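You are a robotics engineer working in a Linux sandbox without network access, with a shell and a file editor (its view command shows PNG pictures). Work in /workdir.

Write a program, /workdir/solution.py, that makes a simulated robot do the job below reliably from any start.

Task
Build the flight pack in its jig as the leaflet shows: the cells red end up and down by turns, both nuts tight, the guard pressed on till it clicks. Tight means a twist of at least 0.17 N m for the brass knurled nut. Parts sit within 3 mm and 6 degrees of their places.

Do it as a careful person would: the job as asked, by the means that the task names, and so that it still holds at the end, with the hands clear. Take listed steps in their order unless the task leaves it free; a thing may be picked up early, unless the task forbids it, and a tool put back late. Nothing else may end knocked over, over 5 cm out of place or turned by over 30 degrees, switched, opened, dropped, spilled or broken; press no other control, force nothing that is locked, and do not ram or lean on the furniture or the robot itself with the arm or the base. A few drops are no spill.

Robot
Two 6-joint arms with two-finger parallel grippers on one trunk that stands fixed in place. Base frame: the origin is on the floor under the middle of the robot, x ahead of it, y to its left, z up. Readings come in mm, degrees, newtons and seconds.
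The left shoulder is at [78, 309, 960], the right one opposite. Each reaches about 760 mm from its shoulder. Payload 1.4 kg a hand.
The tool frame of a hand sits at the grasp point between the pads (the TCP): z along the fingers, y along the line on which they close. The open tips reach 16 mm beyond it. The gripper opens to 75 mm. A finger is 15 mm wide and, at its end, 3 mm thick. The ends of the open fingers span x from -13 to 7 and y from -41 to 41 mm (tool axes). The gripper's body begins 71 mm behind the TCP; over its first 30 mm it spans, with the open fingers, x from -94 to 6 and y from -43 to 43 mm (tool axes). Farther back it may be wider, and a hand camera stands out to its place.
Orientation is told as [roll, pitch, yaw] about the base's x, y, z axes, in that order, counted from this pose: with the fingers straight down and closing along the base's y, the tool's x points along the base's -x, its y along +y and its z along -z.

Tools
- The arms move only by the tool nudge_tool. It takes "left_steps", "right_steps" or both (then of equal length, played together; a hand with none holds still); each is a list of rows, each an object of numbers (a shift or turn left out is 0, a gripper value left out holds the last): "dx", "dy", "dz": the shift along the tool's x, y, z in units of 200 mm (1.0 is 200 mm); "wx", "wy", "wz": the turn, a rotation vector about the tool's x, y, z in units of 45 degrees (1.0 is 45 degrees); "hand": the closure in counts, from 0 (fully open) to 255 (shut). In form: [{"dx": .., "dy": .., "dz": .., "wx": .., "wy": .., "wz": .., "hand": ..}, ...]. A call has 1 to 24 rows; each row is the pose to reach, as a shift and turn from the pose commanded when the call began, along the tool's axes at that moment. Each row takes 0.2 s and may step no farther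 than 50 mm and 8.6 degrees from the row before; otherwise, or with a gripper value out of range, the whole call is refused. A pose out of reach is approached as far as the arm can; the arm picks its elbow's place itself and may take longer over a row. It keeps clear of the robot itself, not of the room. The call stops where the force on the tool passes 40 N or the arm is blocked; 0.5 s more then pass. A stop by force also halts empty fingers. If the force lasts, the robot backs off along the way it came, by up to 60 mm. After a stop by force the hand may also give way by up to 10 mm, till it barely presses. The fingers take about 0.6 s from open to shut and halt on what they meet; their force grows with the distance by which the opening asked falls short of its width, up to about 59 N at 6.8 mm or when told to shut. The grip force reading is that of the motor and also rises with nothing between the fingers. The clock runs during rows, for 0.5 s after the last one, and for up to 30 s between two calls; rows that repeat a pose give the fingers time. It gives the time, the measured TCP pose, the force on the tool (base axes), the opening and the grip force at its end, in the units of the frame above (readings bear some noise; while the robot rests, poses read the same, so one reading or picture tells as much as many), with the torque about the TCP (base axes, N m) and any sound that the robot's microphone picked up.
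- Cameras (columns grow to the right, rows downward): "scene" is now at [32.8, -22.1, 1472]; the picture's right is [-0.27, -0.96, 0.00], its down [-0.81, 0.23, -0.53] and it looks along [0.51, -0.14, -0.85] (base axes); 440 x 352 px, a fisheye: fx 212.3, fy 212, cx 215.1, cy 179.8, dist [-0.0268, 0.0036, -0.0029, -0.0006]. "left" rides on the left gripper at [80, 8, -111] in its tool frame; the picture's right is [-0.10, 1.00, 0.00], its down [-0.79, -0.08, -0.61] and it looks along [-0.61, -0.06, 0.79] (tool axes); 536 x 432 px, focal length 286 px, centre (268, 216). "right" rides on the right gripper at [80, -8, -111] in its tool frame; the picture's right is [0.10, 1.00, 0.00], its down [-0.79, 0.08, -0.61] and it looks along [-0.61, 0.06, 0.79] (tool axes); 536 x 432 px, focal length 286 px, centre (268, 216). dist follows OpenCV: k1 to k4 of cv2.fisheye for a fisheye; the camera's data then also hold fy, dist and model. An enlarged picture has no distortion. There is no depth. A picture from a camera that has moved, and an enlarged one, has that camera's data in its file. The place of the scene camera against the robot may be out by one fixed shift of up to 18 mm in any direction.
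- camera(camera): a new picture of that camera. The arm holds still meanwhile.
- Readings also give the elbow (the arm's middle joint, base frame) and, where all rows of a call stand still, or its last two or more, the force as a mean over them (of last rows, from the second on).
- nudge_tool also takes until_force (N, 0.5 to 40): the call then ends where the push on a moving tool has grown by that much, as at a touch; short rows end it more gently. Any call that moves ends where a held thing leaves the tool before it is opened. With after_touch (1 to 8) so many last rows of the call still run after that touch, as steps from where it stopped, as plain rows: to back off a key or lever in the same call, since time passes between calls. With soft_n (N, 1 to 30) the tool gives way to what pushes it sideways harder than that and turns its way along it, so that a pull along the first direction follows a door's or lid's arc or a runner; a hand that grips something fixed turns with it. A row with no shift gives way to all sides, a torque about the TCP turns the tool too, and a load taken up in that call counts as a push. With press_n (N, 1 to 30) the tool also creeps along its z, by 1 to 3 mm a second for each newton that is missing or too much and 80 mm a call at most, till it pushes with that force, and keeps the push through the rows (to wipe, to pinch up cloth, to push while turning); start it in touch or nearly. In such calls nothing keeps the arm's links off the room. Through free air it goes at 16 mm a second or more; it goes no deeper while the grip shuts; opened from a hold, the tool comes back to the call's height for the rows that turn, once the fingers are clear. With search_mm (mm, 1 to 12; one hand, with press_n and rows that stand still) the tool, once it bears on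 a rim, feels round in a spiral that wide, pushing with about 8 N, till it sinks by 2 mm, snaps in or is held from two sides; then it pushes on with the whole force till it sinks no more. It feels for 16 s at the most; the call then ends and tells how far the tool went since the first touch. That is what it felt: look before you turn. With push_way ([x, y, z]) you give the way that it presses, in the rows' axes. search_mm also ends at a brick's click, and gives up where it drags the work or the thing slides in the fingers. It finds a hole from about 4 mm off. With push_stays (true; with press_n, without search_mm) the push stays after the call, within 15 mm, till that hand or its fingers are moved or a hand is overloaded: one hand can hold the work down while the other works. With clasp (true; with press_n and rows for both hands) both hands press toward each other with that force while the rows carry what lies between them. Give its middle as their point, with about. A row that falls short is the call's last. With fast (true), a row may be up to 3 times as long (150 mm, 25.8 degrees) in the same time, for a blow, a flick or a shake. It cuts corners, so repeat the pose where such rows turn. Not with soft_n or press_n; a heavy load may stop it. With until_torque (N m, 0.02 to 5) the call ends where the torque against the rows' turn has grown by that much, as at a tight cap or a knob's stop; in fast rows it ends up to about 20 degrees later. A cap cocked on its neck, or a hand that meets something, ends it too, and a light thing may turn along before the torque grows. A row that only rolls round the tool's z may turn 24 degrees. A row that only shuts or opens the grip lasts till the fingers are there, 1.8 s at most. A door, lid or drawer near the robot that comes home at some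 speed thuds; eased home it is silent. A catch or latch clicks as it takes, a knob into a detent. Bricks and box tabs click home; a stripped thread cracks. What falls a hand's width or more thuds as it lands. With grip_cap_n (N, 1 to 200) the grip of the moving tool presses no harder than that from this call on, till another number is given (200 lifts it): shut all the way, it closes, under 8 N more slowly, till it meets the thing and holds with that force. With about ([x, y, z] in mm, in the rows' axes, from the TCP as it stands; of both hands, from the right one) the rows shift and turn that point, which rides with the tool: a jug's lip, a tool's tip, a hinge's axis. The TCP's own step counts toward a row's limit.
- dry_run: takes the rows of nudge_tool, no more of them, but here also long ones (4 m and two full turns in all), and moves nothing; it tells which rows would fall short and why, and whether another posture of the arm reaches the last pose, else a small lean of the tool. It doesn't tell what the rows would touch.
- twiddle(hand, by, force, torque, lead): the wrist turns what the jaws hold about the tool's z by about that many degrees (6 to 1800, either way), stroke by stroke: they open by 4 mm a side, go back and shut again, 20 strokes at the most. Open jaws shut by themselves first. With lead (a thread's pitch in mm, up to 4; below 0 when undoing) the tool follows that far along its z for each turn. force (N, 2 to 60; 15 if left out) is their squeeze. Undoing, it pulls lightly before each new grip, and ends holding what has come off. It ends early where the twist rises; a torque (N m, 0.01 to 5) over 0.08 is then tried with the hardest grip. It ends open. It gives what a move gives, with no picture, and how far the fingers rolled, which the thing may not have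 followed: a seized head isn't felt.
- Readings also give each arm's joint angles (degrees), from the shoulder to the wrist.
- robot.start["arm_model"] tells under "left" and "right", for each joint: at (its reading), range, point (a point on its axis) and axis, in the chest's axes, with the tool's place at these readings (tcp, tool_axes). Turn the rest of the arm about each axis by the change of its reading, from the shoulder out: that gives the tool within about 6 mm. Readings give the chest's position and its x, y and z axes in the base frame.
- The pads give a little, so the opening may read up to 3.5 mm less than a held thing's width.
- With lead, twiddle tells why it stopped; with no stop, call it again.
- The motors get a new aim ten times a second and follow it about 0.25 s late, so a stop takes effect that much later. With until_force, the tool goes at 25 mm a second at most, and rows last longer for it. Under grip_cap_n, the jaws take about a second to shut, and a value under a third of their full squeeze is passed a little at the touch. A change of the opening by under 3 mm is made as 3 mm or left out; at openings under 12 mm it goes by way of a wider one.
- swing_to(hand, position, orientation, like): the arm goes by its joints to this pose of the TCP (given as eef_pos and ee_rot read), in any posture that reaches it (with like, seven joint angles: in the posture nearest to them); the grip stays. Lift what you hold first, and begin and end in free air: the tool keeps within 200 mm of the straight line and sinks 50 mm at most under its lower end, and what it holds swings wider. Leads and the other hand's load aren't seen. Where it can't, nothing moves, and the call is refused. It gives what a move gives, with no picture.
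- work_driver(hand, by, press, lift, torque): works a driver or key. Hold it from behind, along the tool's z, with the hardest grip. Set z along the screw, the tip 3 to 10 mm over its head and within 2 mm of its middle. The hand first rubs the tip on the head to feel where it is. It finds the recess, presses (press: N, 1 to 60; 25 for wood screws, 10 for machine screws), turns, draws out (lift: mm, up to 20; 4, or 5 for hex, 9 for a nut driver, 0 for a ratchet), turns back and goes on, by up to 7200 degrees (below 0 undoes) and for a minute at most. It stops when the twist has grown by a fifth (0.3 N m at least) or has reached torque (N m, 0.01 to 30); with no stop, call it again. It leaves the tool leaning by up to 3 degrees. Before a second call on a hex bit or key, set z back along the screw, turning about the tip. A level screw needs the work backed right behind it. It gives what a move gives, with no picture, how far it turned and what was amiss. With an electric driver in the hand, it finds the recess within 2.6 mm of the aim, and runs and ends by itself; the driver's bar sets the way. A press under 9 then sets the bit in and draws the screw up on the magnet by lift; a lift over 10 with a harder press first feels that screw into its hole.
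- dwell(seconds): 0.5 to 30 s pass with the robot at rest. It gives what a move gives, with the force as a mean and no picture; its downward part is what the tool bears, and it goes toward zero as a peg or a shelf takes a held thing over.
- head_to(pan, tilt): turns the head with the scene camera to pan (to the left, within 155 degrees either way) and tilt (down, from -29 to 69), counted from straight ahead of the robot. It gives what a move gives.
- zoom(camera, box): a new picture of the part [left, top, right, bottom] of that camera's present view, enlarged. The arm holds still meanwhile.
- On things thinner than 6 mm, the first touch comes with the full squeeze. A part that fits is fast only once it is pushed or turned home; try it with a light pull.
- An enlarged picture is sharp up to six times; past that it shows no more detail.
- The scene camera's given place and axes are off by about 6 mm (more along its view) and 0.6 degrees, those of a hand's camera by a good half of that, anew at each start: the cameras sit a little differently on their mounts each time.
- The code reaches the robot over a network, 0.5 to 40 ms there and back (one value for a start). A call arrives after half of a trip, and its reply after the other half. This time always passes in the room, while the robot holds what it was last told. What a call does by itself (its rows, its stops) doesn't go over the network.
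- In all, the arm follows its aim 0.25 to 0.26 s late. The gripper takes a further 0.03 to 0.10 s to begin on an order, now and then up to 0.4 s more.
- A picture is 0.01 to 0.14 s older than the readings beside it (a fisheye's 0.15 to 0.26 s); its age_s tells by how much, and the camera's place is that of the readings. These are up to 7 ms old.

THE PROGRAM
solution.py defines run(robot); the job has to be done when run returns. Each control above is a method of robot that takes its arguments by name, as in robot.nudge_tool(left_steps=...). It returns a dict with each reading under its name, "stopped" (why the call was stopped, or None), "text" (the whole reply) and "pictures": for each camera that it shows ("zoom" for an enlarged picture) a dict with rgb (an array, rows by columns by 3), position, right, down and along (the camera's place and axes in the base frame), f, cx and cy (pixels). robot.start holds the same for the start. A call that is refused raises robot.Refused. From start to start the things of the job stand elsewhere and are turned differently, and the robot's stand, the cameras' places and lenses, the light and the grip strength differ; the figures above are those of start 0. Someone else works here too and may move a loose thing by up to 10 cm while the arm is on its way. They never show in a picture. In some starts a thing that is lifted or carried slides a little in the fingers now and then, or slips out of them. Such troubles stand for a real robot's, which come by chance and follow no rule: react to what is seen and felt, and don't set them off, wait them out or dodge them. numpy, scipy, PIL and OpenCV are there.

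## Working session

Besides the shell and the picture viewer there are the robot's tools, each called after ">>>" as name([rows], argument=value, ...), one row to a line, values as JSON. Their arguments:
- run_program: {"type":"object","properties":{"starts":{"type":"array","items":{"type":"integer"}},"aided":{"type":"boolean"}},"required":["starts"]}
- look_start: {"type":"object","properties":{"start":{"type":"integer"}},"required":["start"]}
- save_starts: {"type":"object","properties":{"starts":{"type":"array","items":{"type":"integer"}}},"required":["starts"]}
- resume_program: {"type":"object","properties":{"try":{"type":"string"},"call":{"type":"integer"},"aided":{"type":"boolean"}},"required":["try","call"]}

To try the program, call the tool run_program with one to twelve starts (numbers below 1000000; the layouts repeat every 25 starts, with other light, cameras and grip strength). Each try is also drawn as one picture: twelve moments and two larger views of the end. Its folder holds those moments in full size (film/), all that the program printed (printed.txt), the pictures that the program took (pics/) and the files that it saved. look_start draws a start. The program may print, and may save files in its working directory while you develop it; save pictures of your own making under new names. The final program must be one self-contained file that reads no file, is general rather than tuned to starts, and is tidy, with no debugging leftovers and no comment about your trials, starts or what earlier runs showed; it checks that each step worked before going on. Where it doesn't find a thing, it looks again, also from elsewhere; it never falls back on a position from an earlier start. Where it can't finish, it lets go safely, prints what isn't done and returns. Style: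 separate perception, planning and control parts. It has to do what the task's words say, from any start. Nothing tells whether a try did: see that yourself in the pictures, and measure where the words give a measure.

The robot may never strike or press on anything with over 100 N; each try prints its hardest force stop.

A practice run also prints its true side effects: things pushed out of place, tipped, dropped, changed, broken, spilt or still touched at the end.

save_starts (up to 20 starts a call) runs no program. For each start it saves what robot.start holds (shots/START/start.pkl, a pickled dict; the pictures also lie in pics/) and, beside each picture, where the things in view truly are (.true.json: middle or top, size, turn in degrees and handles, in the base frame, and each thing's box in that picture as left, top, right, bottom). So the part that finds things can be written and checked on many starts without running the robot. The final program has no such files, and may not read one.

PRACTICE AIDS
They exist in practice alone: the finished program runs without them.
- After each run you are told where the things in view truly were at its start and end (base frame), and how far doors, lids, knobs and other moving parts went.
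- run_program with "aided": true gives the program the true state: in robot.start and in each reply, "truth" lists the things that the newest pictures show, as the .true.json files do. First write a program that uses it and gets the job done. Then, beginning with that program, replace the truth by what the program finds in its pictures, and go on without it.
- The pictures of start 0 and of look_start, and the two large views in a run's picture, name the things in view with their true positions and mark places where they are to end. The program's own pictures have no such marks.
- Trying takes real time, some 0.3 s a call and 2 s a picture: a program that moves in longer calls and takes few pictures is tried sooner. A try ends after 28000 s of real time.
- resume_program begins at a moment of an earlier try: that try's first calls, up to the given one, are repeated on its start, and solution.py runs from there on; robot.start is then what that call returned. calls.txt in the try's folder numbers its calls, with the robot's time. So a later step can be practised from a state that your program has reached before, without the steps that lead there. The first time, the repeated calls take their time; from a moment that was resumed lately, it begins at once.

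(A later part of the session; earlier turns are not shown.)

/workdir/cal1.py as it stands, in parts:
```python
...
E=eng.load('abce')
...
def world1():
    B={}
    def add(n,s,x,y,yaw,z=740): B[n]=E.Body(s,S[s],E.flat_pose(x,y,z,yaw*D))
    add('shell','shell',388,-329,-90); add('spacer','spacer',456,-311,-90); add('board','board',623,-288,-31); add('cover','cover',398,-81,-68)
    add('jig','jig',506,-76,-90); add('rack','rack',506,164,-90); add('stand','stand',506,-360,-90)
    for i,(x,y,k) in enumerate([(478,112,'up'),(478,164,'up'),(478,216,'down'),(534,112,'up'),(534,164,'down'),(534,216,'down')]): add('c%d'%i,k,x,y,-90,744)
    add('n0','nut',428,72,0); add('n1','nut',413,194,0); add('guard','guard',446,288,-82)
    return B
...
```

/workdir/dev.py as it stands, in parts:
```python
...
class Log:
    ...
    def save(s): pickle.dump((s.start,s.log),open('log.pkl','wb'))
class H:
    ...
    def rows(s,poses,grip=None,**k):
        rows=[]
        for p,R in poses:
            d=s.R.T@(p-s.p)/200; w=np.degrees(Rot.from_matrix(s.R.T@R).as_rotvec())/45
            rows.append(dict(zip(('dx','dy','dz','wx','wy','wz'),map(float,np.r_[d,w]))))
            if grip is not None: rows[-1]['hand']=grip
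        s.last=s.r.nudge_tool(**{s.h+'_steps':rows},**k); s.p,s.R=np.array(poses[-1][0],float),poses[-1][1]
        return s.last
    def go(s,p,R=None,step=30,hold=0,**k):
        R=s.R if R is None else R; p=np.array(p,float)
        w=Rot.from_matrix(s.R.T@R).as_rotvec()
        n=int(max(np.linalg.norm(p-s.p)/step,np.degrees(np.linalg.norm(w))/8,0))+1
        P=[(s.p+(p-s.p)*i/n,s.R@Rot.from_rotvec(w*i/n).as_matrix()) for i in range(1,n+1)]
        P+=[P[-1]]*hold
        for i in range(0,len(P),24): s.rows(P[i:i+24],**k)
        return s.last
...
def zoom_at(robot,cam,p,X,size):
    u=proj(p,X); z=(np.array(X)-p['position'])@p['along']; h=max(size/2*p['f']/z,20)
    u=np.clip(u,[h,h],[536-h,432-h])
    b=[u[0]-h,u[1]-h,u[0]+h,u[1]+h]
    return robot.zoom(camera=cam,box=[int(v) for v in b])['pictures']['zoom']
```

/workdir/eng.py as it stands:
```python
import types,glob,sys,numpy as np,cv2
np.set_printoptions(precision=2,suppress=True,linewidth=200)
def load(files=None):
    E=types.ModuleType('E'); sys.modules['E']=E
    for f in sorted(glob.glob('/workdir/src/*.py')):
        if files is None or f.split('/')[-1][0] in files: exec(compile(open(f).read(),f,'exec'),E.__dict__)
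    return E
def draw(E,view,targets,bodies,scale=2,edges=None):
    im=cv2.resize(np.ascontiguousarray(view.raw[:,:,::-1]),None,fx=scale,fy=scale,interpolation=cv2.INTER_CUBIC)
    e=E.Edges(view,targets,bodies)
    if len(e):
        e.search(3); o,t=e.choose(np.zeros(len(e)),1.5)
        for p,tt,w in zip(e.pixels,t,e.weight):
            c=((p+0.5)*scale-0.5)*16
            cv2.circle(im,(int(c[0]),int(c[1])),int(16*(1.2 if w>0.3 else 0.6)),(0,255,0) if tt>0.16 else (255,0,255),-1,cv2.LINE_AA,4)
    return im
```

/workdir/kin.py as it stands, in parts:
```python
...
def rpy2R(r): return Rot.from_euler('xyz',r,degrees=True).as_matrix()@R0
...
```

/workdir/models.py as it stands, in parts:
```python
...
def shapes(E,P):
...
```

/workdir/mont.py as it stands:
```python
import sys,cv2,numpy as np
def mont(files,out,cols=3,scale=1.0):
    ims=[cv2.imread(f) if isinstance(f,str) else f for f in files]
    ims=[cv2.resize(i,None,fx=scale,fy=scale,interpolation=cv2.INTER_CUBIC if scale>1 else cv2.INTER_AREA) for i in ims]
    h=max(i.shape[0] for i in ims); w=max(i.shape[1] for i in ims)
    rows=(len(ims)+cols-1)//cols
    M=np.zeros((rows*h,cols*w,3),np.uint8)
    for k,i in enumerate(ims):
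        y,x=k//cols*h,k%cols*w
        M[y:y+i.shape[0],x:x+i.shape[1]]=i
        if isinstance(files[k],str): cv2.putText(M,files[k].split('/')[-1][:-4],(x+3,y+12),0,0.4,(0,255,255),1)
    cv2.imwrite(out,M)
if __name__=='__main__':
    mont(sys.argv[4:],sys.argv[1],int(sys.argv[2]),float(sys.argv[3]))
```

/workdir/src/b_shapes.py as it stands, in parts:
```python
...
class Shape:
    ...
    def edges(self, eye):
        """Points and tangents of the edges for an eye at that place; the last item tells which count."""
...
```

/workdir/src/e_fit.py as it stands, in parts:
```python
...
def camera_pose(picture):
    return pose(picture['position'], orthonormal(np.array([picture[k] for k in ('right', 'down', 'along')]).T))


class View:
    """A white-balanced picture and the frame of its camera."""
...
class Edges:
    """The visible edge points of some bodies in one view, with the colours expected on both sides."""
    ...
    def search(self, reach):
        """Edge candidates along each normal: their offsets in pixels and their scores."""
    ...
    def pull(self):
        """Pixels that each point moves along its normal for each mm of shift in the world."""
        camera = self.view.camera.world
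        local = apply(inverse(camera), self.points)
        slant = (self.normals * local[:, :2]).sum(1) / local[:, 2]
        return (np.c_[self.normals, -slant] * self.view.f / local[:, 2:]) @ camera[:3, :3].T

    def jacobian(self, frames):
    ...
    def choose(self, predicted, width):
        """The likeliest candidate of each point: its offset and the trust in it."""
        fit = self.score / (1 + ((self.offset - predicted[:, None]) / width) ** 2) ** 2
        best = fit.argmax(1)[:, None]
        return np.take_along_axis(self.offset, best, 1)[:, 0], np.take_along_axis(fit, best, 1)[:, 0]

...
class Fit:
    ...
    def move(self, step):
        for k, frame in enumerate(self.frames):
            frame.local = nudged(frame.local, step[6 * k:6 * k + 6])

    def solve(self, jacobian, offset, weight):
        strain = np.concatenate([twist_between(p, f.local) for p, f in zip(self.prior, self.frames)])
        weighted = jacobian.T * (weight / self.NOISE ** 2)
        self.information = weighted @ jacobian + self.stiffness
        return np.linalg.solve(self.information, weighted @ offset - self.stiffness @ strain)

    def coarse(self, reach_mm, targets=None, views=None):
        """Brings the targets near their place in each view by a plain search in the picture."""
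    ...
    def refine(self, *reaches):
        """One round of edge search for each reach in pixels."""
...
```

View /tmp/m.png

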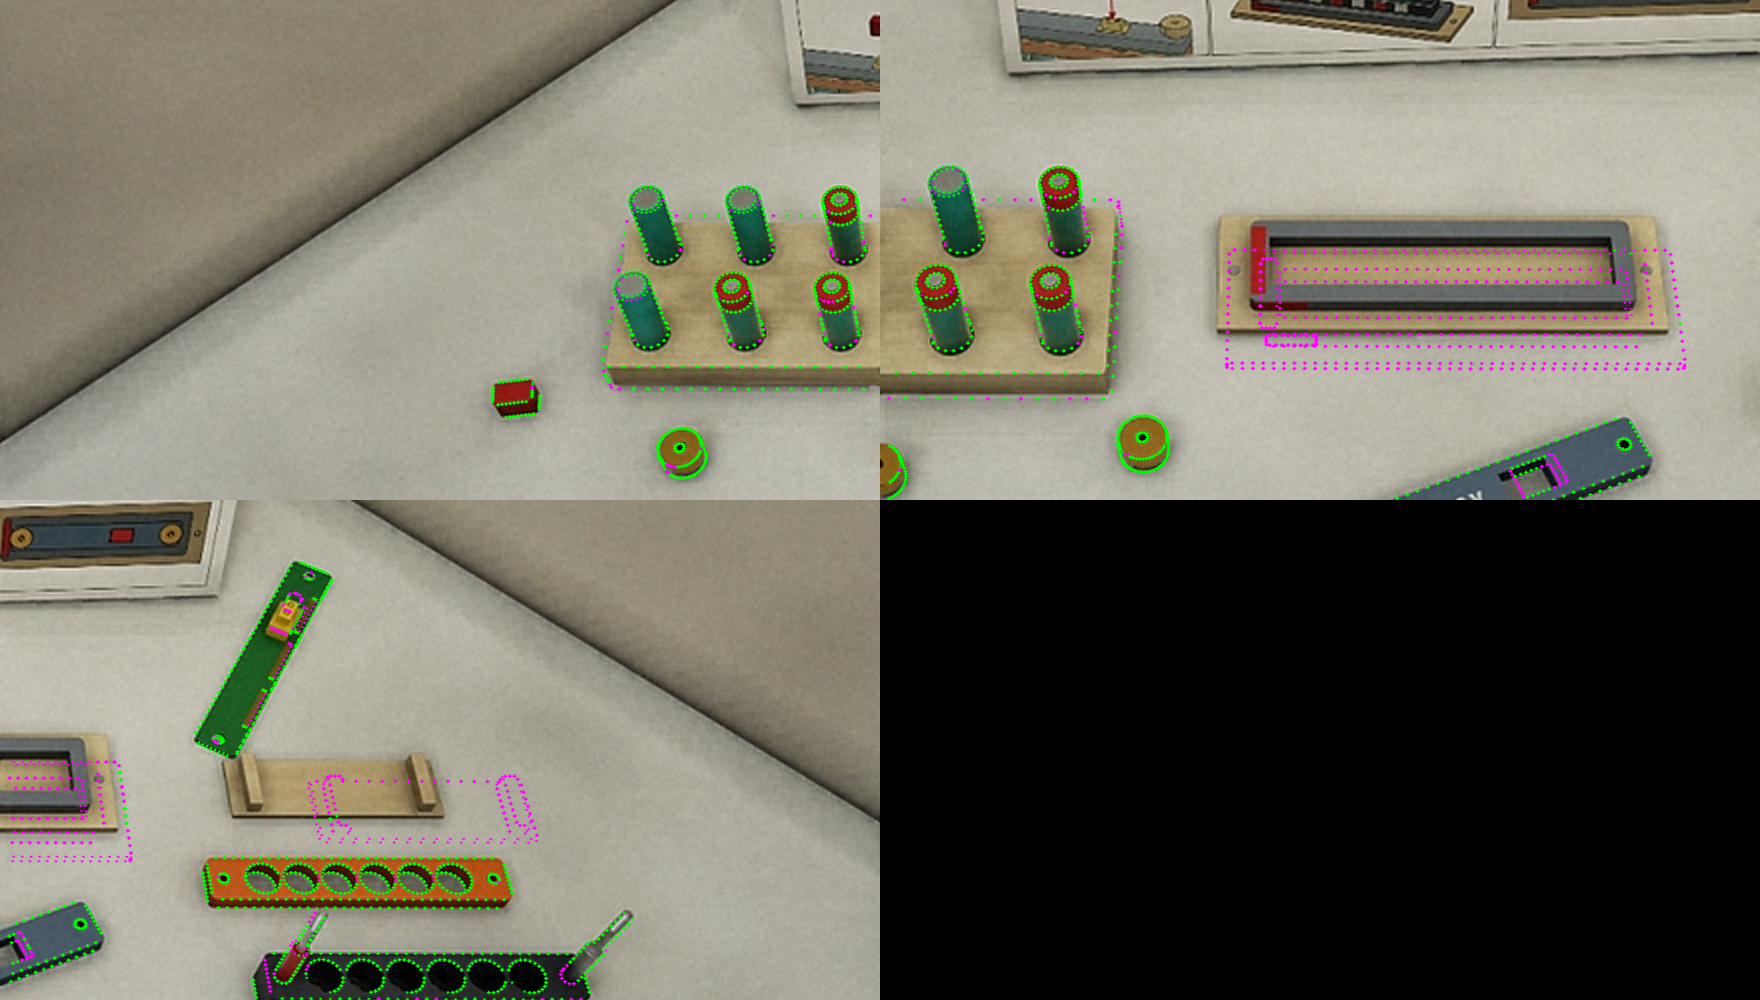

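```bash
cd /workdir; cat > ba.py <<'EOF'
import numpy as np, models
def ba(E,P,keys,V,targets,bodies,free,reaches,psig=1.5):
    f=E.Fit(V,targets,bodies,free); P0=dict(P)
    for reach in reaches:
        S=models.shapes(E,P)
        for b in bodies:
            if b.name in S: b.shape=S[b.name]
        SP=[]
        for k in keys:
            Q=dict(P); Q[k]+=1e-4; SP.append(models.shapes(E,Q))
        eds=[e for e in (E.Edges(v,targets,bodies) for v in V) if len(e)]
        blocks=[]
        for e in eds:
            e.search(reach); J=e.jacobian(f.frames); pull=e.pull(); JP=np.zeros((len(e),len(keys)))
            eye=e.view.camera.world[:3,3]
            for n in np.unique(e.owner):
                b=targets[n]; m=e.owner==n; le=E.apply(E.inverse(b.world),eye); p0=b.shape.edges(le)[0]
                for j,Sj in enumerate(SP):
                    p1=Sj[b.name].edges(le)[0]
                    if p1.shape!=p0.shape: continue
                    d=(p1-p0)[e.index[m]]/1e-4
                    JP[m,j]=((d@b.world[:3,:3].T)*pull[m]).sum(1)
            blocks.append(np.c_[J,JP])
        J=np.vstack(blocks); w=np.concatenate([e.weight for e in eds]); nf=6*len(f.frames)
        K=np.diag(np.r_[np.diag(f.stiffness),np.full(len(keys),1/psig**2)])
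        strain=np.r_[np.concatenate([E.twist_between(p,g.local) for p,g in zip(f.prior,f.frames)]),[P[k]-P0[k] for k in keys]]
        step=np.zeros(J.shape[1])
        for width in np.geomspace(reach,max(0.9,reach/6),6):
            o,t=(np.concatenate(c) for c in zip(*[e.choose(b@step,width) for e,b in zip(eds,blocks)]))
            W=J.T*(w*t/max(1,width/2)**2); H=W@J+K
            step=np.linalg.solve(H,W@o-K@strain)
        f.move(step[:nf])
        for k,s in zip(keys,step[nf:]): P[k]+=s
        r=(o-J@step)[t>0.16]; print('reach',reach,'n',len(o),'found',(t>0.16).mean().round(2),'rms',r.std().round(3))
    sd=np.sqrt(np.diag(np.linalg.inv(H)))[nf:]
    S=models.shapes(E,P)
    for b in bodies:
        if b.name in S: b.shape=S[b.name]
    print(' '.join(f'{k}={P[k]:.2f}'+('?' if s>0.2 else '') for k,s in zip(keys,sd)))
    return f
EOF
cat > cal2.py <<'EOF'
from cal1 import *
import ba,cv2
P=dict(models.P); P.update(cn_x=29,rk_hy=48,rk_hx=73)
B=world1(); B['jig'].local[:2,3]=531,-71; B['stand'].local[:2,3]=513,-311; bodies=list(B.values())
pics=pickle.load(open('runs/006_start1/survey.pkl','rb'))[1:]
cam=E.Frame(E.camera_pose(pics[0])); V=[E.View(p,cam) for p in pics]
E.Fit(V,bodies,bodies,{cam:E.spread(15,1)}).coarse(25).refine(8,4)
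flat=E.spread([5,5,.001],[.001,.001,3])
for n in('jig','stand','rack'):
    E.Fit(V,[B[n]],bodies,{B[n]:flat}).coarse(10).refine(6,3); print(n,B[n].local[:3,3])
start,log=pickle.load(open('runs/008_start1/log.pkl','rb'))
free={b:E.spread([1,1,.001],[.001,.001,1]) for b in bodies}; free[cam]=E.spread(15,1)
groups=[]
for n,k,r in log:
    if n=='camera': p=r['pictures'][k['camera']]; c=E.Frame(E.camera_pose(p)); groups.append((c,[E.View(p,c)],k['camera'],r,c.local.copy()))
    if n=='zoom': groups[-1][1].append(E.View(r['pictures']['zoom'],c))
for c,vs,h,r,c0 in groups:
    f=E.Fit(vs[:1],bodies,bodies,{c:E.spread(6,4)}).coarse(25).refine(12,6,3)
    f=E.Fit(vs,bodies,bodies,{c:E.spread(6,4)}).refine(6)
    V+=vs; free[c]=E.spread(5,2)
keys=[k for k in P if k not in('cr','f_r','cn_r','g_r','sc_x','sc_r','hl')]
ba.ba(E,P,keys,V,bodies,bodies,free,[8,6,6,4,3,3])
for c,vs,h,r,c0 in groups:
    print(h,r[h+'_joint angles'],'dp',c.local[:3,3]-c0[:3,3],'dw',E.rotvec(c.local[:3,:3]@c0[:3,:3].T)/D)
for n,b in B.items(): print(n,b.local[:3,3],round(E.yaw_of(b.local)/D,2),end='; ')
pickle.dump((P,{n:b.local for n,b in B.items()},[g[0].local for g in groups]),open('cal2.pkl','wb'))
for i,v in enumerate(V): cv2.imwrite(f'/tmp/v{i:02d}.png',eng.draw(E,v,bodies,bodies,2))
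EOF
time python3 cal2.py; python3 mont.py /tmp/m.png 3 0.62 /tmp/v{05,09,12,18,21,24,25,27,28}.png
```

```text
jig [526.91 -71.08 740.  ]
stand [ 524.21 -311.35  740.  ]
rack [505.82 162.66 740.  ]
reach 8 n 24925 found 0.84 rms 0.336
reach 6 n 25437 found 0.82 rms 0.283
reach 6 n 25552 found 0.82 rms 0.282
reach 4 n 25576 found 0.81 rms 0.265
reach 3 n 25525 found 0.81 rms 0.263
reach 3 n 25525 found 0.81 rms 0.264
hw=13.53 pitch=21.51 post=75.02 sh_h=23.84 sh_floor=4.01? pocket=9.56 sl_r=4.42 sl_z=54.52 post_r=2.49 post_z=93.00? disc=4.92 mk_h=6.10 mk_z0=11.57 mk_z1=21.99 sp_h=9.77 sp_hole=9.74 sp_end=2.83 bd_h=1.79 bd_end=2.87 cn_x=26.00 cn_hx=10.54 cn_hy=6.59 cn_z=13.00? pl_hx=7.81 pl_hy=3.99 pl_z=19.21 st_y=-9.31 st_hy=1.70 st_hx=17.12 st_p=43.05 cv_h=9.66 cv_end=2.71 w_hx=11.63 w_hy=7.64 j_hx=109.80 j_hy=33.98 j_z=5.49 f_hx=93.96 f_hy=24.01 f_z=14.54 n_hx=84.57 n_hy=14.10 r_x=-90.04 r_hx=3.87 r_hy=20.07 rs_x0=-91.98 rs_x1=-65.95 rs_z0=5.76 rs_z1=13.98 rk_hx=73.88 rk_hy=47.92 rk_z=19.65 rk_hole=10.13 cd_hx=61.90 cd_hy=19.96 cd_z=3.36 cd_x=50.09 cd_bx=3.86 cd_by=17.87 cd_bz=13.34 c_r=8.97 c_h=64.28 c_sh=63.86 c_band=52.74 c_btn=4.37 c_neg=7.18 nt_r=11.15 nt_h=12.45 nt_hole=2.71 g_hx=10.41 g_hy=6.62 g_h=14.10?Traceback (most recent call last):
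  File "/workdir/cal2.py", line 24, in <module>
    print(h,r[h+'_joint angles'],'dp',c.local[:3,3]-c0[:3,3],'dw',E.rotvec(c.local[:3,:3]@c0[:3,:3].T)/D)
            ~^^^^^^^^^^^^^^^^^^^
KeyError: 'right_joint angles'

real	0m17.557s
user	0m19.038s
sys	0m0.658s
[ WARN:0@0.006] global loadsave.cpp:275 findDecoder imread_('/tmp/v05.png'): can't open/read file: check file path/integrity
[ WARN:0@0.006] global loadsave.cpp:275 findDecoder imread_('/tmp/v09.png'): can't open/read file: check file path/integrity
[ WARN:0@0.006] global loadsave.cpp:275 findDecoder imread_('/tmp/v12.png'): can't open/read file: check file path/integrity
[ WARN:0@0.006] global loadsave.cpp:275 findDecoder imread_('/tmp/v18.png'): can't open/read file: check file path/integrity
[ WARN:0@0.006] global loadsave.cpp:275 findDecoder imread_('/tmp/v21.png'): can't open/read file: check file path/integrity
[ WARN:0@0.006] global loadsave.cpp:275 findDecoder imread_('/tmp/v24.png'): can't open/read file: check file path/integrity
[ WARN:0@0.006] global loadsave.cpp:275 findDecoder imread_('/tmp/v25.png'): can't open/read file: check file path/integrity
[ WARN:0@0.006] global loadsave.cpp:275 findDecoder imread_('/tmp/v27.png'): can't open/read file: check file path/integrity
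[ WARN:0@0.006] global loadsave.cpp:275 findDecoder imread_('/tmp/v28.png'): can't open/read file: check file path/integrity
Traceback (most recent call last):
  File "/workdir/mont.py", line 14, in <module>
    mont(sys.argv[4:],sys.argv[1],int(sys.argv[2]),float(sys.argv[3]))
    ~~~~^^^^^^^^^^^^^^^^^^^^^^^^^^^^^^^^^^^^^^^^^^^^^^^^^^^^^^^^^^^^^^
  File "/workdir/mont.py", line 4, in mont
    ims=[cv2.resize(i,None,fx=scale,fy=scale,interpolation=cv2.INTER_CUBIC if scale>1 else cv2.INTER_AREA) for i in ims]
         ~~~~~~~~~~^^^^^^^^^^^^^^^^^^^^^^^^^^^^^^^^^^^^^^^^^^^^^^^^^^^^^^^^^^^^^^^^^^^^^^^^^^^^^^^^^^^^^^^
cv2.error: OpenCV(4.12.0) /io/opencv/modules/imgproc/src/resize.cpp:4208: error: (-215:Assertion failed) !ssize.empty() in function 'resize'
```

View /tmp/m.png

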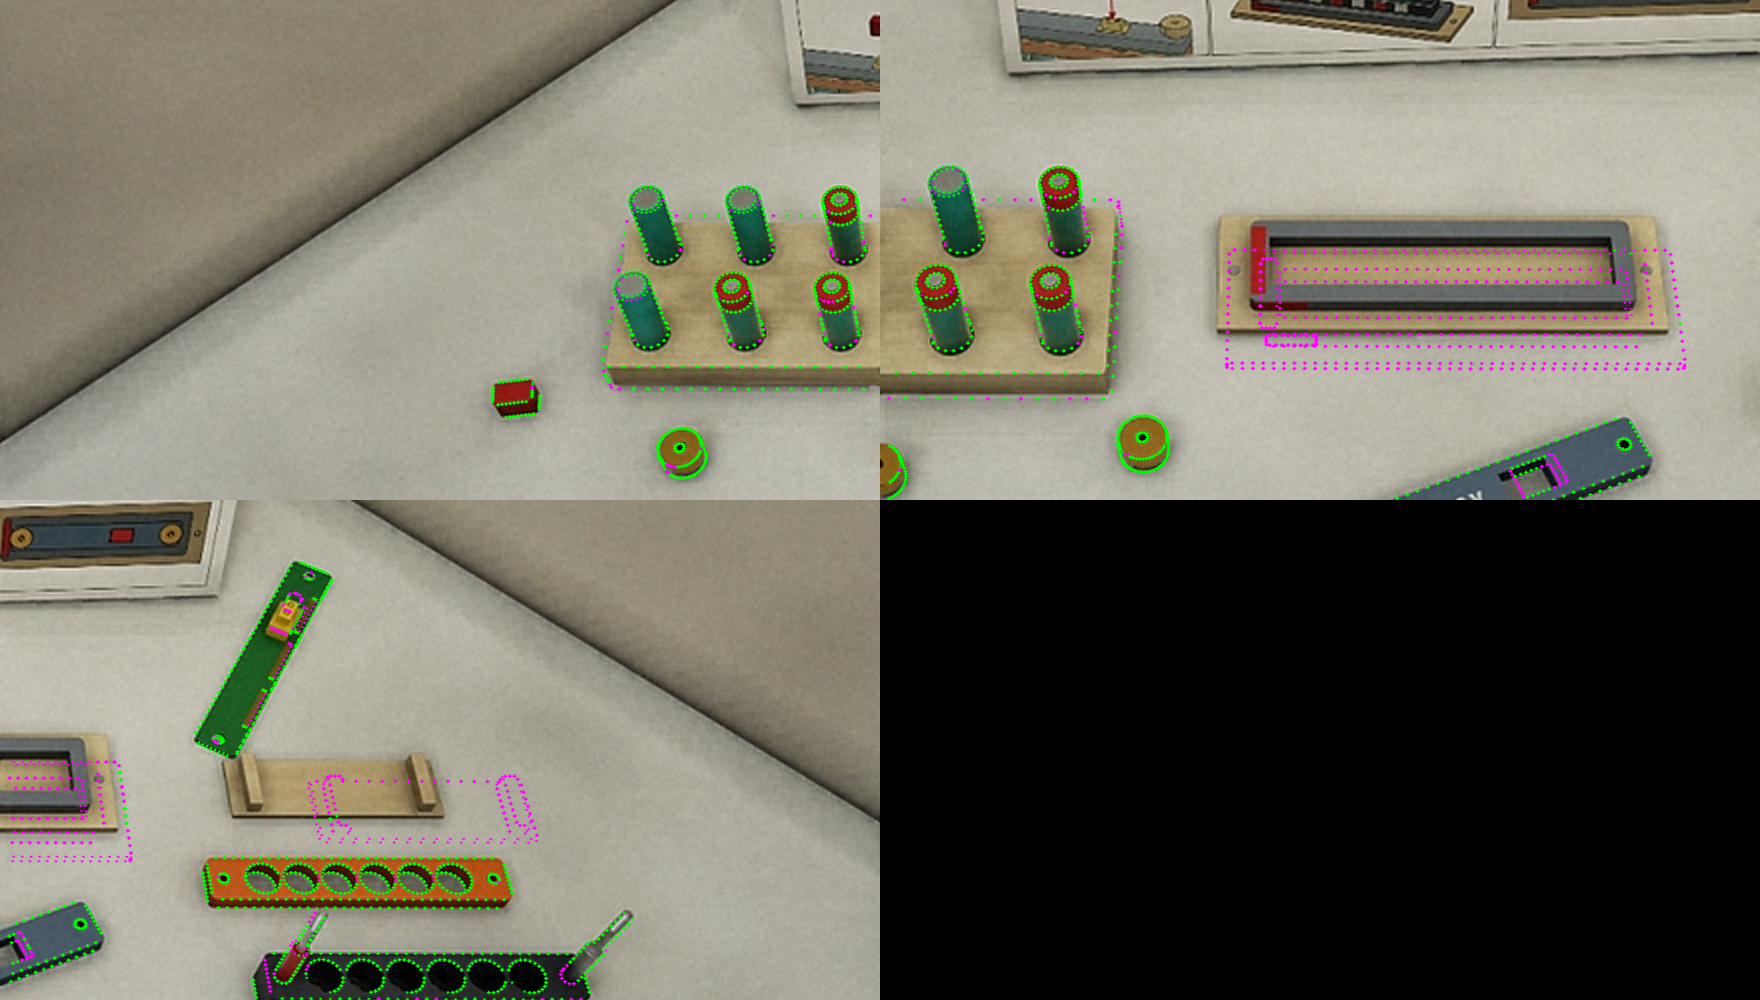

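```bash
cd /workdir; sed -i "s/^for n,k,r in log:/for n,k,r in log:\n    if 'left_eef_pos' in r: last=r/; s/k\['camera'\],r,c.local.copy()/k['camera'],last,c.local.copy()/" cal2.py; sed -i "s/P.update(cn_x=29,rk_hy=48,rk_hx=73)/P.update(cn_x=26,rk_hy=48,rk_hx=74,rk_z=20,post=75,cn_z=12,j_z=6,f_z=15,j_hy=34,f_hy=24)/" cal2.py; python3 cal2.py | tail -n 13;  python3 mont.py /tmp/m.png 3 0.55 /tmp/v{05,09,15,18,21,24,27,29,31}.png
```

```text
hw=13.53 pitch=21.51 post=75.01 sh_h=23.84 sh_floor=4.02? pocket=9.56 sl_r=4.42 sl_z=54.52 post_r=2.49 post_z=93.00? disc=4.92 mk_h=6.10 mk_z0=11.57 mk_z1=21.99 sp_h=9.77 sp_hole=9.74 sp_end=2.83 bd_h=1.79 bd_end=2.87 cn_x=25.99 cn_hx=10.53 cn_hy=6.59 cn_z=12.00? pl_hx=7.82 pl_hy=3.99 pl_z=19.21 st_y=-9.31 st_hy=1.70 st_hx=17.13 st_p=43.05 cv_h=9.65 cv_end=2.71 w_hx=11.64 w_hy=7.64 j_hx=109.81 j_hy=33.99 j_z=5.48 f_hx=93.97 f_hy=24.02 f_z=14.53 n_hx=84.57 n_hy=14.11 r_x=-90.04 r_hx=3.87 r_hy=20.08 rs_x0=-91.99 rs_x1=-65.99 rs_z0=5.76 rs_z1=14.16 rk_hx=74.00? rk_hy=47.97 rk_z=19.56 rk_hole=10.12 cd_hx=61.90 cd_hy=19.96 cd_z=3.36 cd_x=50.09 cd_bx=3.86 cd_by=17.87 cd_bz=13.34 c_r=8.98 c_h=64.28 c_sh=63.85 c_band=52.72 c_btn=4.37 c_neg=7.18 nt_r=11.16 nt_h=12.43 nt_hole=2.71 g_hx=10.41 g_hy=6.62 g_h=14.09?
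right [-3.2, 27.3, 0.0, 91.5, 60.0, 90.5, -2.8] dp [2.3  4.35 1.34] dw [-1.13  0.04  1.59]
right [-6.3, -23.0, 0.0, 157.7, 0.8, 85.9, -4.3] dp [0.83 3.38 0.78] dw [-1.42  0.19  0.44]
right [-0.5, 44.2, 0.0, 70.2, 64.6, 89.5, -0.6] dp [2.59 4.08 1.49] dw [-1.08  0.03  1.44]
right [1.9, 48.7, 0.0, 70.9, 29.7, 90.5, 1.5] dp [2.26 3.81 2.23] dw [-1.73  0.39  0.7 ]
right [-2.5, 52.6, 0.0, 63.1, 40.6, 70.9, -38.1] dp [0.06 6.54 3.58] dw [-1.57  0.14  0.91]
right [32.2, 48.9, 0.0, 68.0, 61.9, 89.5, 11.4] dp [ 0.55  3.21 -0.89] dw [-1.93 -0.74  1.7 ]
right [27.8, 54.9, 0.0, 46.7, 67.5, 90.8, 7.9] dp [0.69 5.31 0.3 ] dw [-2.11 -0.48  1.43]
left [17.8, 46.6, 0.0, 57.2, 65.6, 90.7, 7.3] dp [6.34 0.43 1.4 ] dw [0.16 2.38 1.58]
left [32.9, 48.3, 0.0, 74.7, 46.3, 90.5, 3.2] dp [5.88 0.85 1.02] dw [1.22 2.11 1.46]
left [2.4, 38.8, 0.0, 91.3, 39.5, 90.9, 2.4] dp [ 5.84 -2.28  2.42] dw [-0.4   2.19  1.8 ]
left [38.8, 38.7, 0.0, 84.9, 21.6, 84.2, -8.9] dp [ 4.3   3.31 -1.9 ] dw [1.46 2.47 1.08]
shell [ 388.14 -329.12  740.  ] -89.88; spacer [ 456.36 -311.04  740.  ] -89.94; board [ 623.65 -288.63  740.  ] -30.6; cover [398.39 -81.65 740.  ] -68.42; jig [526.33 -70.88 740.  ] -89.92; rack [506.04 164.19 740.  ] -89.96; stand [ 522.57 -311.02  740.  ] -89.98; c0 [477.98 112.2  744.  ] -90.0; c1 [477.98 164.15 744.  ] -90.0; c2 [477.94 216.07 744.  ] -90.0; c3 [534.03 112.2  744.  ] -90.0; c4 [534.09 164.23 744.  ] -90.0; c5 [533.94 216.13 744.  ] -90.0; n0 [428.01  71.41 740.  ] 0.0; n1 [413.38 193.17 740.  ] -0.0; guard [445.72 287.77 740.  ] -81.76; 
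```

View /tmp/m.png

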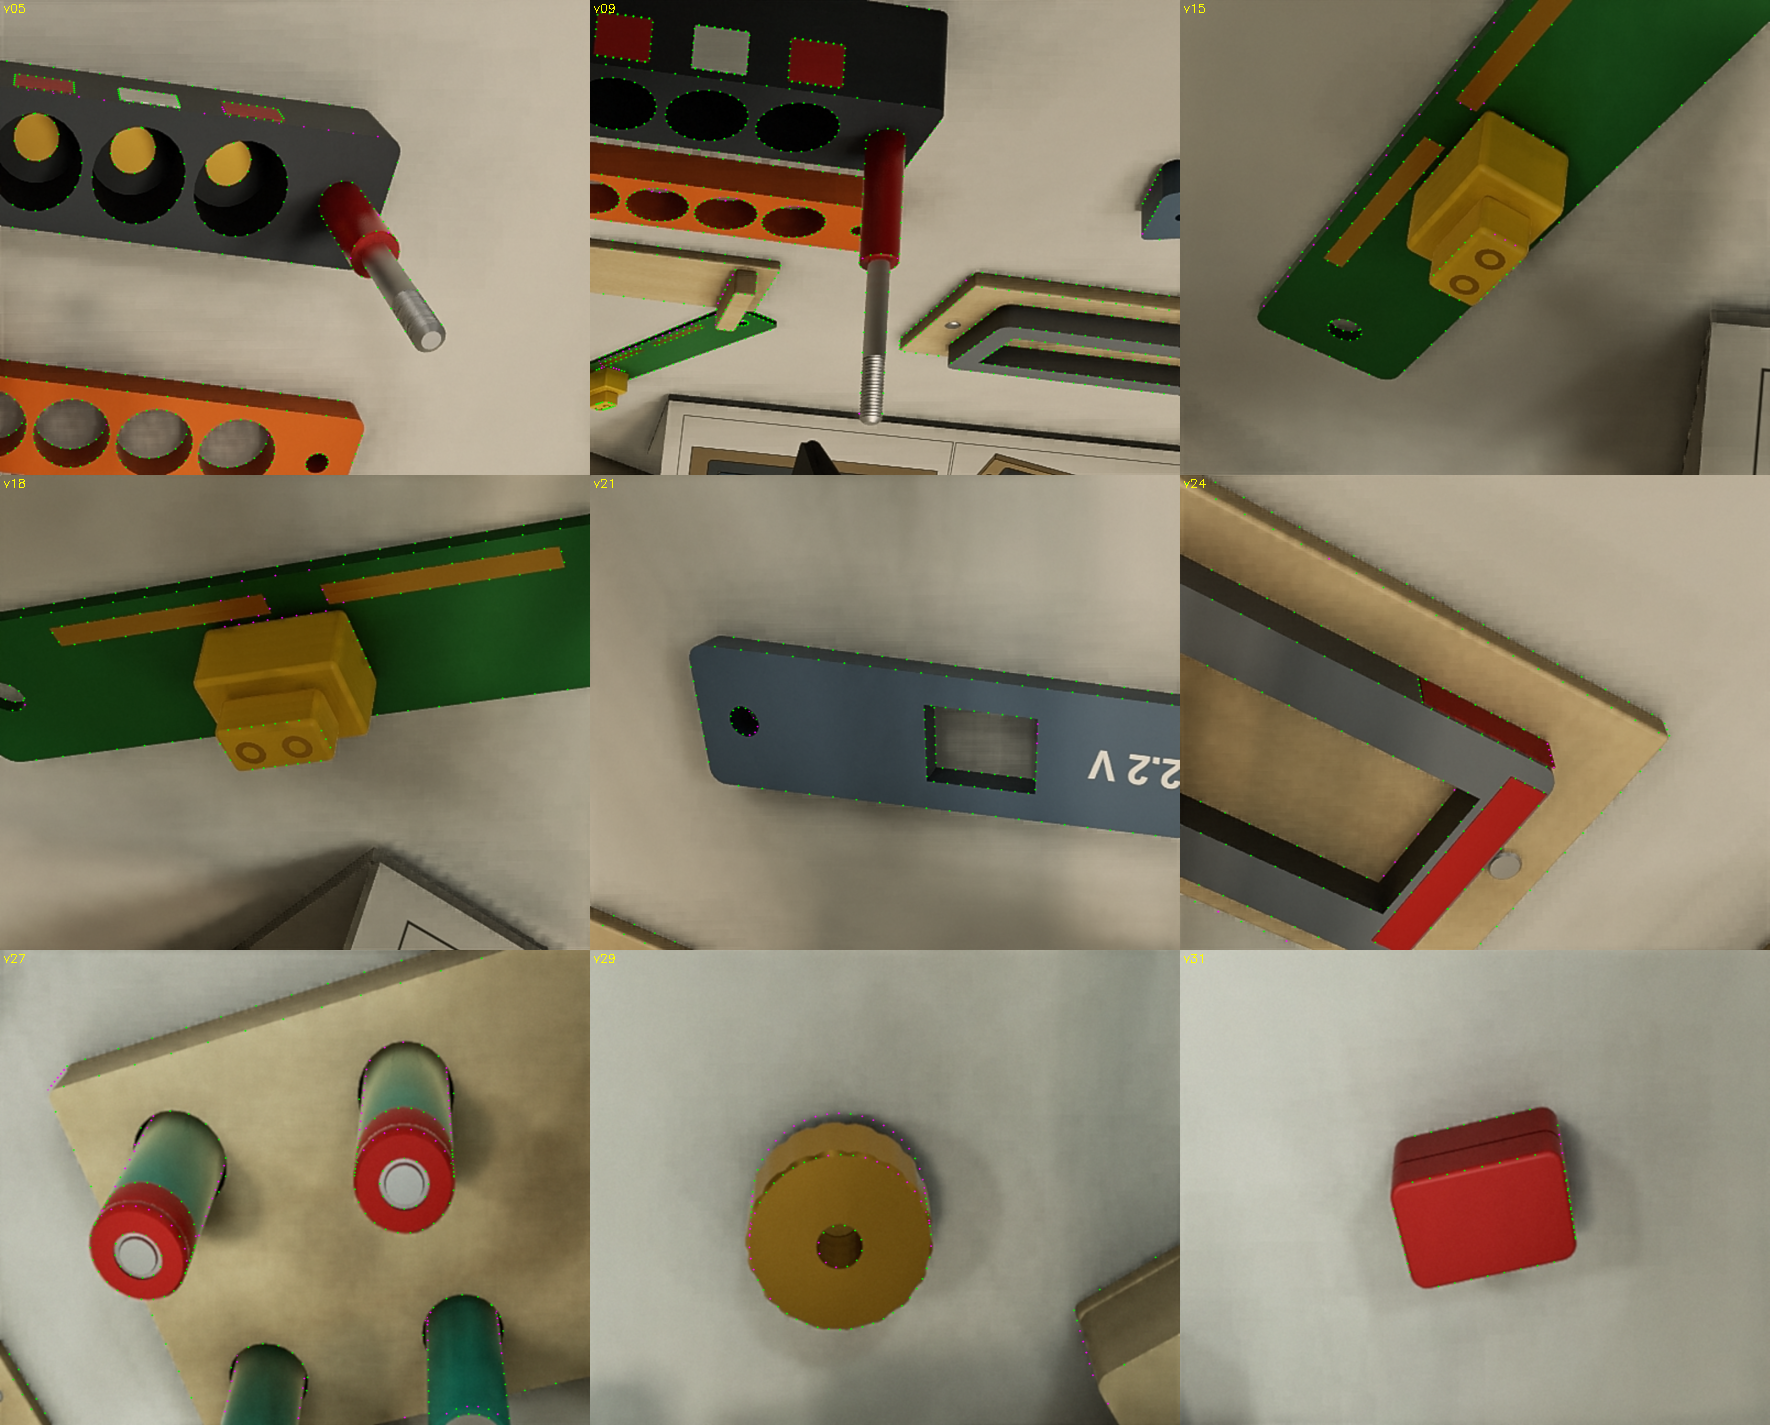

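```bash
cd /workdir
cat > solution.py <<'EOF'
import sys,time; sys.path.insert(0,'/workdir')
from dev import *
np.set_printoptions(precision=2,suppress=True,linewidth=200)
def run(robot):
    robot=Log(robot); t0=time.time()
    R=H(robot,'right'); L=H(robot,'left')
    L.go([330,330,900],rpy2R([0,-5,30]),hold=2)
    for g in (0,128,200,255,0):
        L.rows([(L.p,L.R)]*4,grip=g); print(g,L.last['left_width'],L.last['left_grasp_force'])
        p=robot.camera(camera='left')['pictures']['left']
        robot.zoom(camera='left',box=[160,150,380,330])
        if g==0:
            robot.zoom(camera='left',box=[130,160,230,240]); robot.zoom(camera='left',box=[310,150,410,230])
    R.go([380,-60,930],rpy2R([0,0,0]))
    for yaw in (0,45,90,-45):
        R.go([400,-60,900],rpy2R([0,0,yaw]),hold=2)
        L.go([380,120,860],rpy2R([0,-65,-70]),hold=2)
        p=robot.camera(camera='left')['pictures']['left']
        zoom_at(robot,'left',p,[400,-60,930],130)
        zoom_at(robot,'left',p,[400,-60,1000],300)
    robot.save()
EOF
```

```text
(no output)
```

>>> run_program(starts=[1])

```text
start 1: the program ran to its end; ended at 29 s after 41 calls; force stops 0; side effects: none; picture: runs/009_start1/film.png
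truly, at the start (base frame, mm): cell shell middle [388.0, -329.0, 786.0], turned -90.0 degrees; lithium cell middle [478.0, 164.0, 776.0], turned -90.0 degrees; lithium cell middle [478.0, 216.0, 776.0], turned -90.0 degrees; lithium cell middle [534.0, 113.0, 776.0], turned -90.0 degrees; lithium cell middle [534.0, 216.0, 776.0], turned -90.0 degrees; lithium cell middle [478.0, 112.0, 776.0], turned -90.0 degrees; orange spacer frame middle [456.0, -311.0, 745.0], turned -90.0 degrees; green contact board middle [623.0, -288.0, 750.0], turned -31.0 degrees; blue pack cover middle [398.0, -81.0, 745.0], turned -68.0 degrees; brass knurled nut middle [428.0, 72.0, 746.0], turned 86.0 degrees; brass knurled nut middle [413.0, 194.0, 746.0], turned -107.0 degrees; red connector guard middle [446.0, 288.0, 747.0], turned -82.0 degrees
truly, at the end (base frame, mm): cell shell middle [388.0, -329.0, 786.0], turned -90.0 degrees; lithium cell middle [478.0, 164.0, 776.0], turned -90.0 degrees; lithium cell middle [534.0, 113.0, 776.0], turned -90.0 degrees; lithium cell middle [478.0, 112.0, 776.0], turned -90.0 degrees; orange spacer frame middle [456.0, -311.0, 745.0], turned -90.0 degrees; green contact board middle [623.0, -288.0, 750.0], turned -31.0 degrees; blue pack cover middle [398.0, -81.0, 745.0], turned -68.0 degrees; brass knurled nut middle [428.0, 72.0, 746.0], turned 86.0 degrees; flight pack leaflet middle [730.0, -52.0, 885.0], turned -88.0 degrees
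0 75.0 0.0
128 37.1 0.1
200 16.0 0.0
255 0.0 39.6
0 75.0 0.0
```

```bash
cd /workdir; python3 - <<'EOF'
import glob,cv2,numpy as np
from mont import mont
fs=sorted(glob.glob('runs/009_start1/pics/*.png'))[3:]
print([f.split('/')[-1] for f in fs])
g=lambda f:(255*(cv2.imread(f)/255.)**0.6).astype(np.uint8)
mont([g(fs[i]) for i in (0,2,3,4,8,9)]+[g(fs[i]) for i in (13,14,17,19,20,22)],'/tmp/m.png',3,1.0)
EOF
```

```text
['003_left.png', '004_zoom.png', '005_zoom.png', '006_zoom.png', '008_left.png', '009_zoom.png', '012_left.png', '013_zoom.png', '015_left.png', '016_zoom.png', '018_left.png', '019_zoom.png', '020_zoom.png', '021_zoom.png', '027_left.png', '028_zoom.png', '029_zoom.png', '032_left.png', '033_zoom.png', '034_zoom.png', '038_left.png', '039_zoom.png', '040_zoom.png', '044_left.png', '045_zoom.png', '046_zoom.png']
```

View /tmp/m.png

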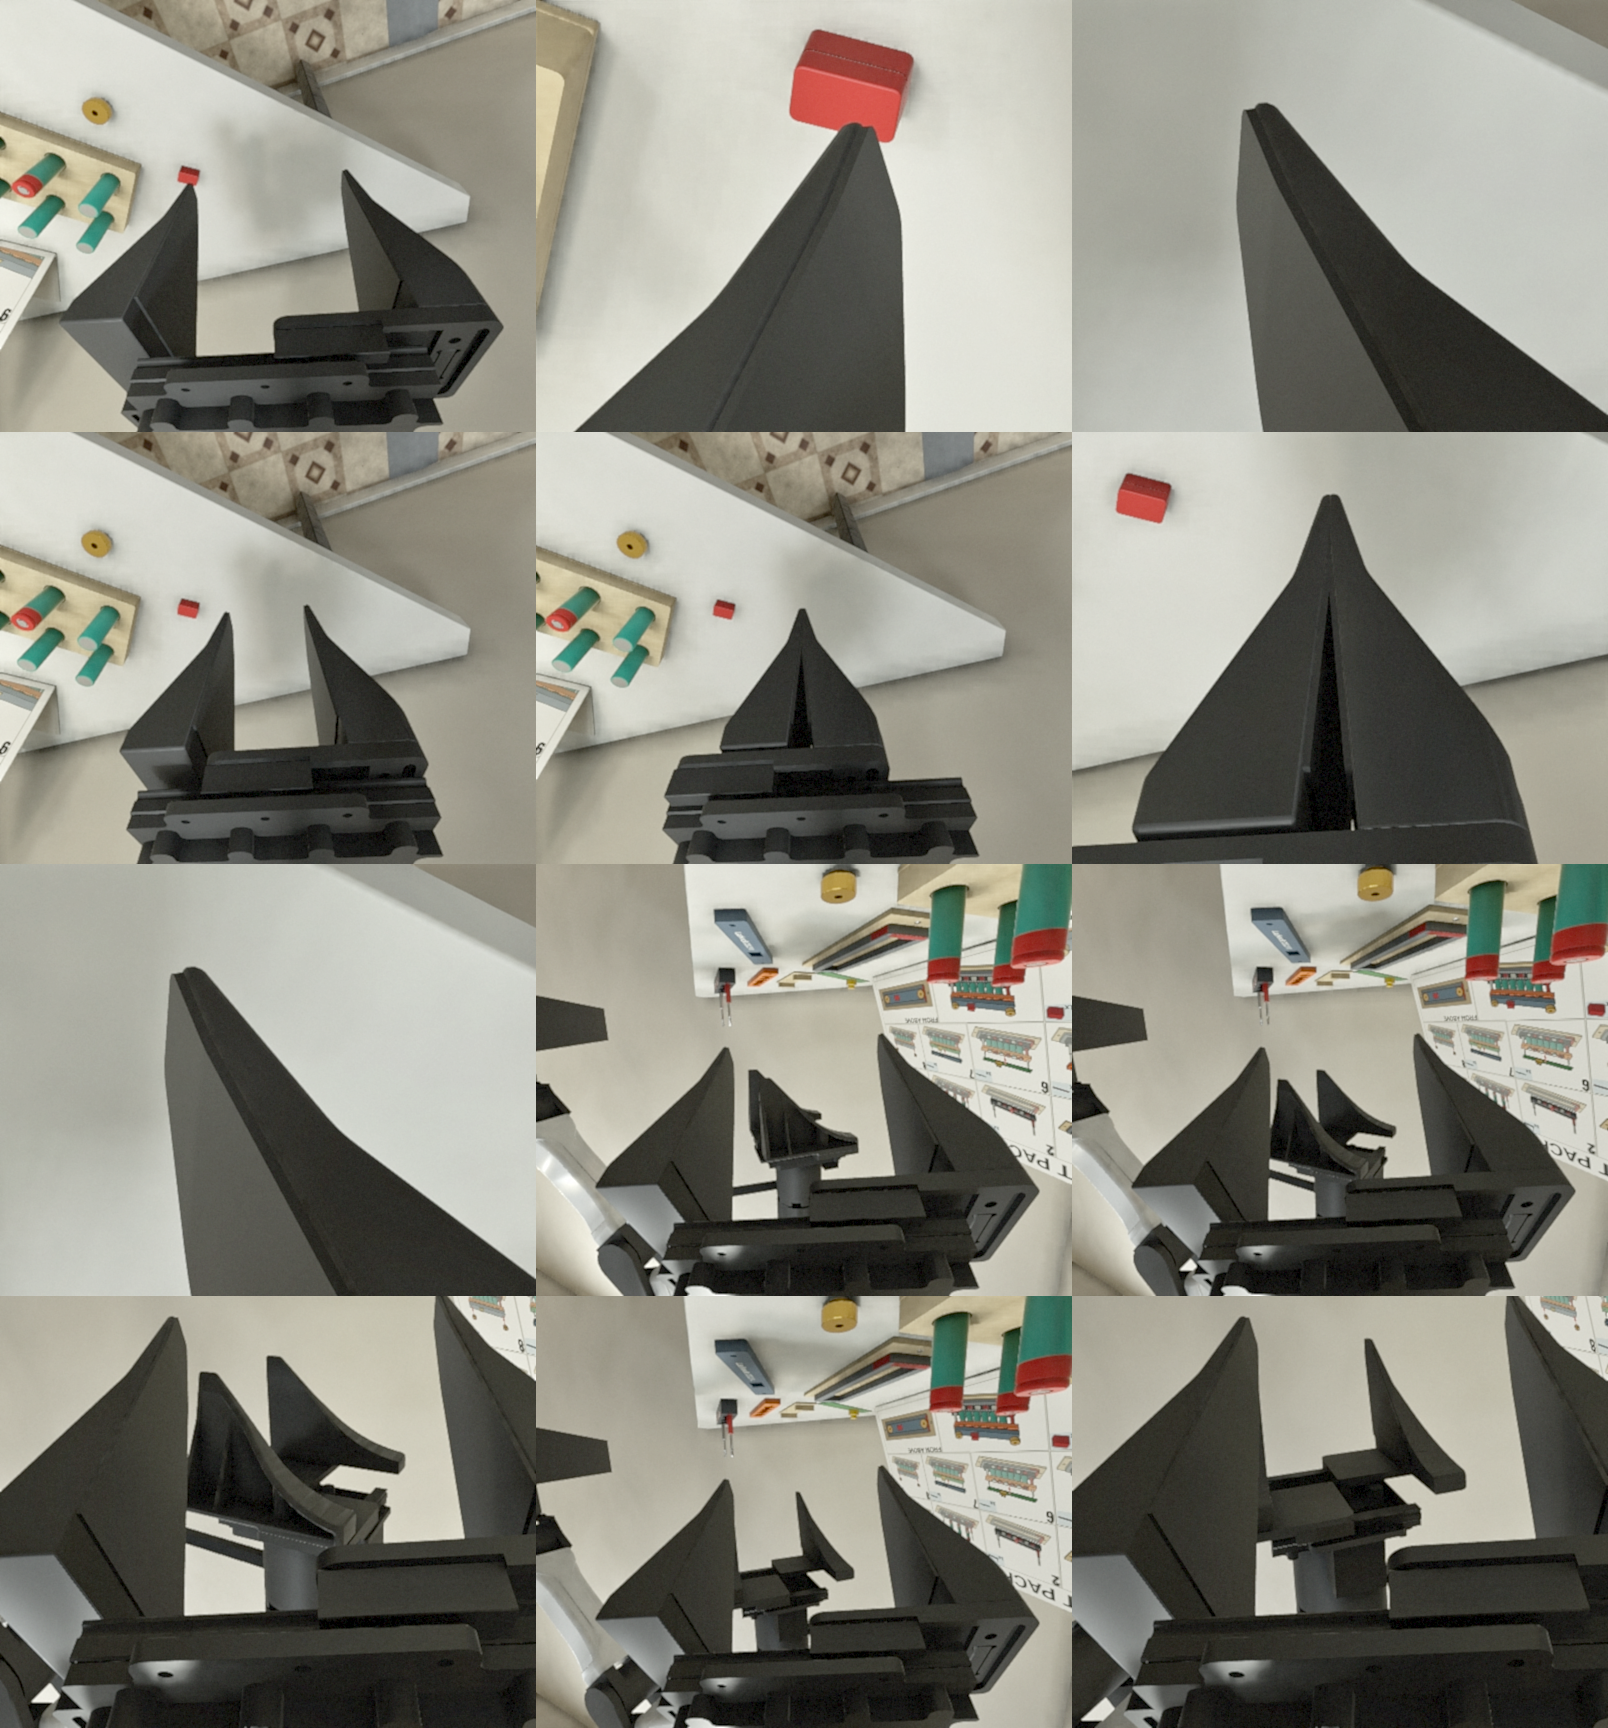

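```bash
cd /workdir; cat > fing1.py <<'EOF'
import eng,pickle,numpy as np,cv2
from kin import rpy2R
from scipy.optimize import least_squares
E=eng.load('abce')
start,log=pickle.load(open('runs/009_start1/log.pkl','rb'))
obs={}
for i,(n,k,r) in enumerate(log):
    if 'left_eef_pos' in r: last=r
    for c,p in r['pictures'].items():
        T=E.inverse(E.pose(last['left_eef_pos'],rpy2R(last['left_ee_rot'])))@E.camera_pose(p)
        obs[i+1]=(p,T,last['left_width'])
print(obs[3][1])
def pr(i,X):
    p,T,w=obs[i]; l=E.apply(E.inverse(T),X); return np.array([p['cx'],p['cy']])+p['f']*l[:2]/l[2]
pts={'tip_in':[(5,-1,334,128),(6,1,171,110),(16,1,258,63)],
'tip_out':[(5,-1,309,125),(6,1,200,105),(16,-1,250,66),(16,1,266,66)],
'in_kink':[(5,-1,365,222),(6,1,165,208),(8,-1,234,202),(8,1,306,194)],
'out_kink':[(5,-1,183,303),(6,1,343,268),(16,-1,222,145),(16,1,296,140)],
'out2':[(3,-1,70,305),(3,1,468,270),(16,-1,75,340),(16,1,412,283)],
'out3':[(3,-1,60,320),(16,-1,62,398),(8,-1,120,317)],
'out4':[(3,1,503,326),(8,1,427,338)],
'front_in':[(3,-1,135,297),(3,1,402,280),(16,-1,238,338)],
'crease':[(16,1,258,165)],
'slide':[(3,1,277,318),(8,1,208,328),(15,1,143,326)],
}
for n,o in pts.items():
    if len(o)<2: continue
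    f=lambda v:np.concatenate([pr(i,[v[0],s*(obs[i][2]/2+v[1])+0.0,v[2]])-(u,w) for i,s,u,w in o])
    r=least_squares(f,[0,0,0]); print(n,r.x,r.fun.round(0))
# inner silhouette on the pad plane
for i,s,uv in [(3,-1,[(198,220),(197,260),(197,300),(196,350)]),(3,1,[(345,220),(350,260),(356,300)])]:
    p,T,w=obs[i]
    for u in uv:
        d=T[:3,:3]@np.r_[(np.array(u)-[p['cx'],p['cy']])/p['f'],1]; print(s,T[:3,3]+d*(s*w/2-T[1,3])/d[1])
EOF
python3 fing1.py
```

```text
[[  -0.1    -0.79   -0.61   79.91]
 [   1.     -0.08   -0.06    9.03]
 [  -0.     -0.61    0.79 -111.21]
 [   0.      0.      0.      1.  ]]Traceback (most recent call last):
  File "/workdir/fing1.py", line 29, in <module>
    r=least_squares(f,[0,0,0]); print(n,r.x,r.fun.round(0))
    return func(*args, **kwargs)
    vector_fun = VectorFunction(
        fun_wrapped,
    ...<6 lines>...
        workers=workers
    )
    self._update_fun()
    ~~~~~~~~~~~~~~~~^^
    self.f = self.fun_wrapped(xp_copy(self.x))
             ~~~~~~~~~~~~~~~~^^^^^^^^^^^^^^^^^
    return np.atleast_1d(self.fun(x))
                         ~~~~~~~~^^^
    return self.f(x, *self.args, **self.kwargs)
           ~~~~~~^^^^^^^^^^^^^^^^^^^^^^^^^^^^^^
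  File "/workdir/fing1.py", line 28, in <lambda>
    f=lambda v:np.concatenate([pr(i,[v[0],s*(obs[i][2]/2+v[1])+0.0,v[2]])-(u,w) for i,s,u,w in o])
                                             ~~~^^^
KeyError: 16
```

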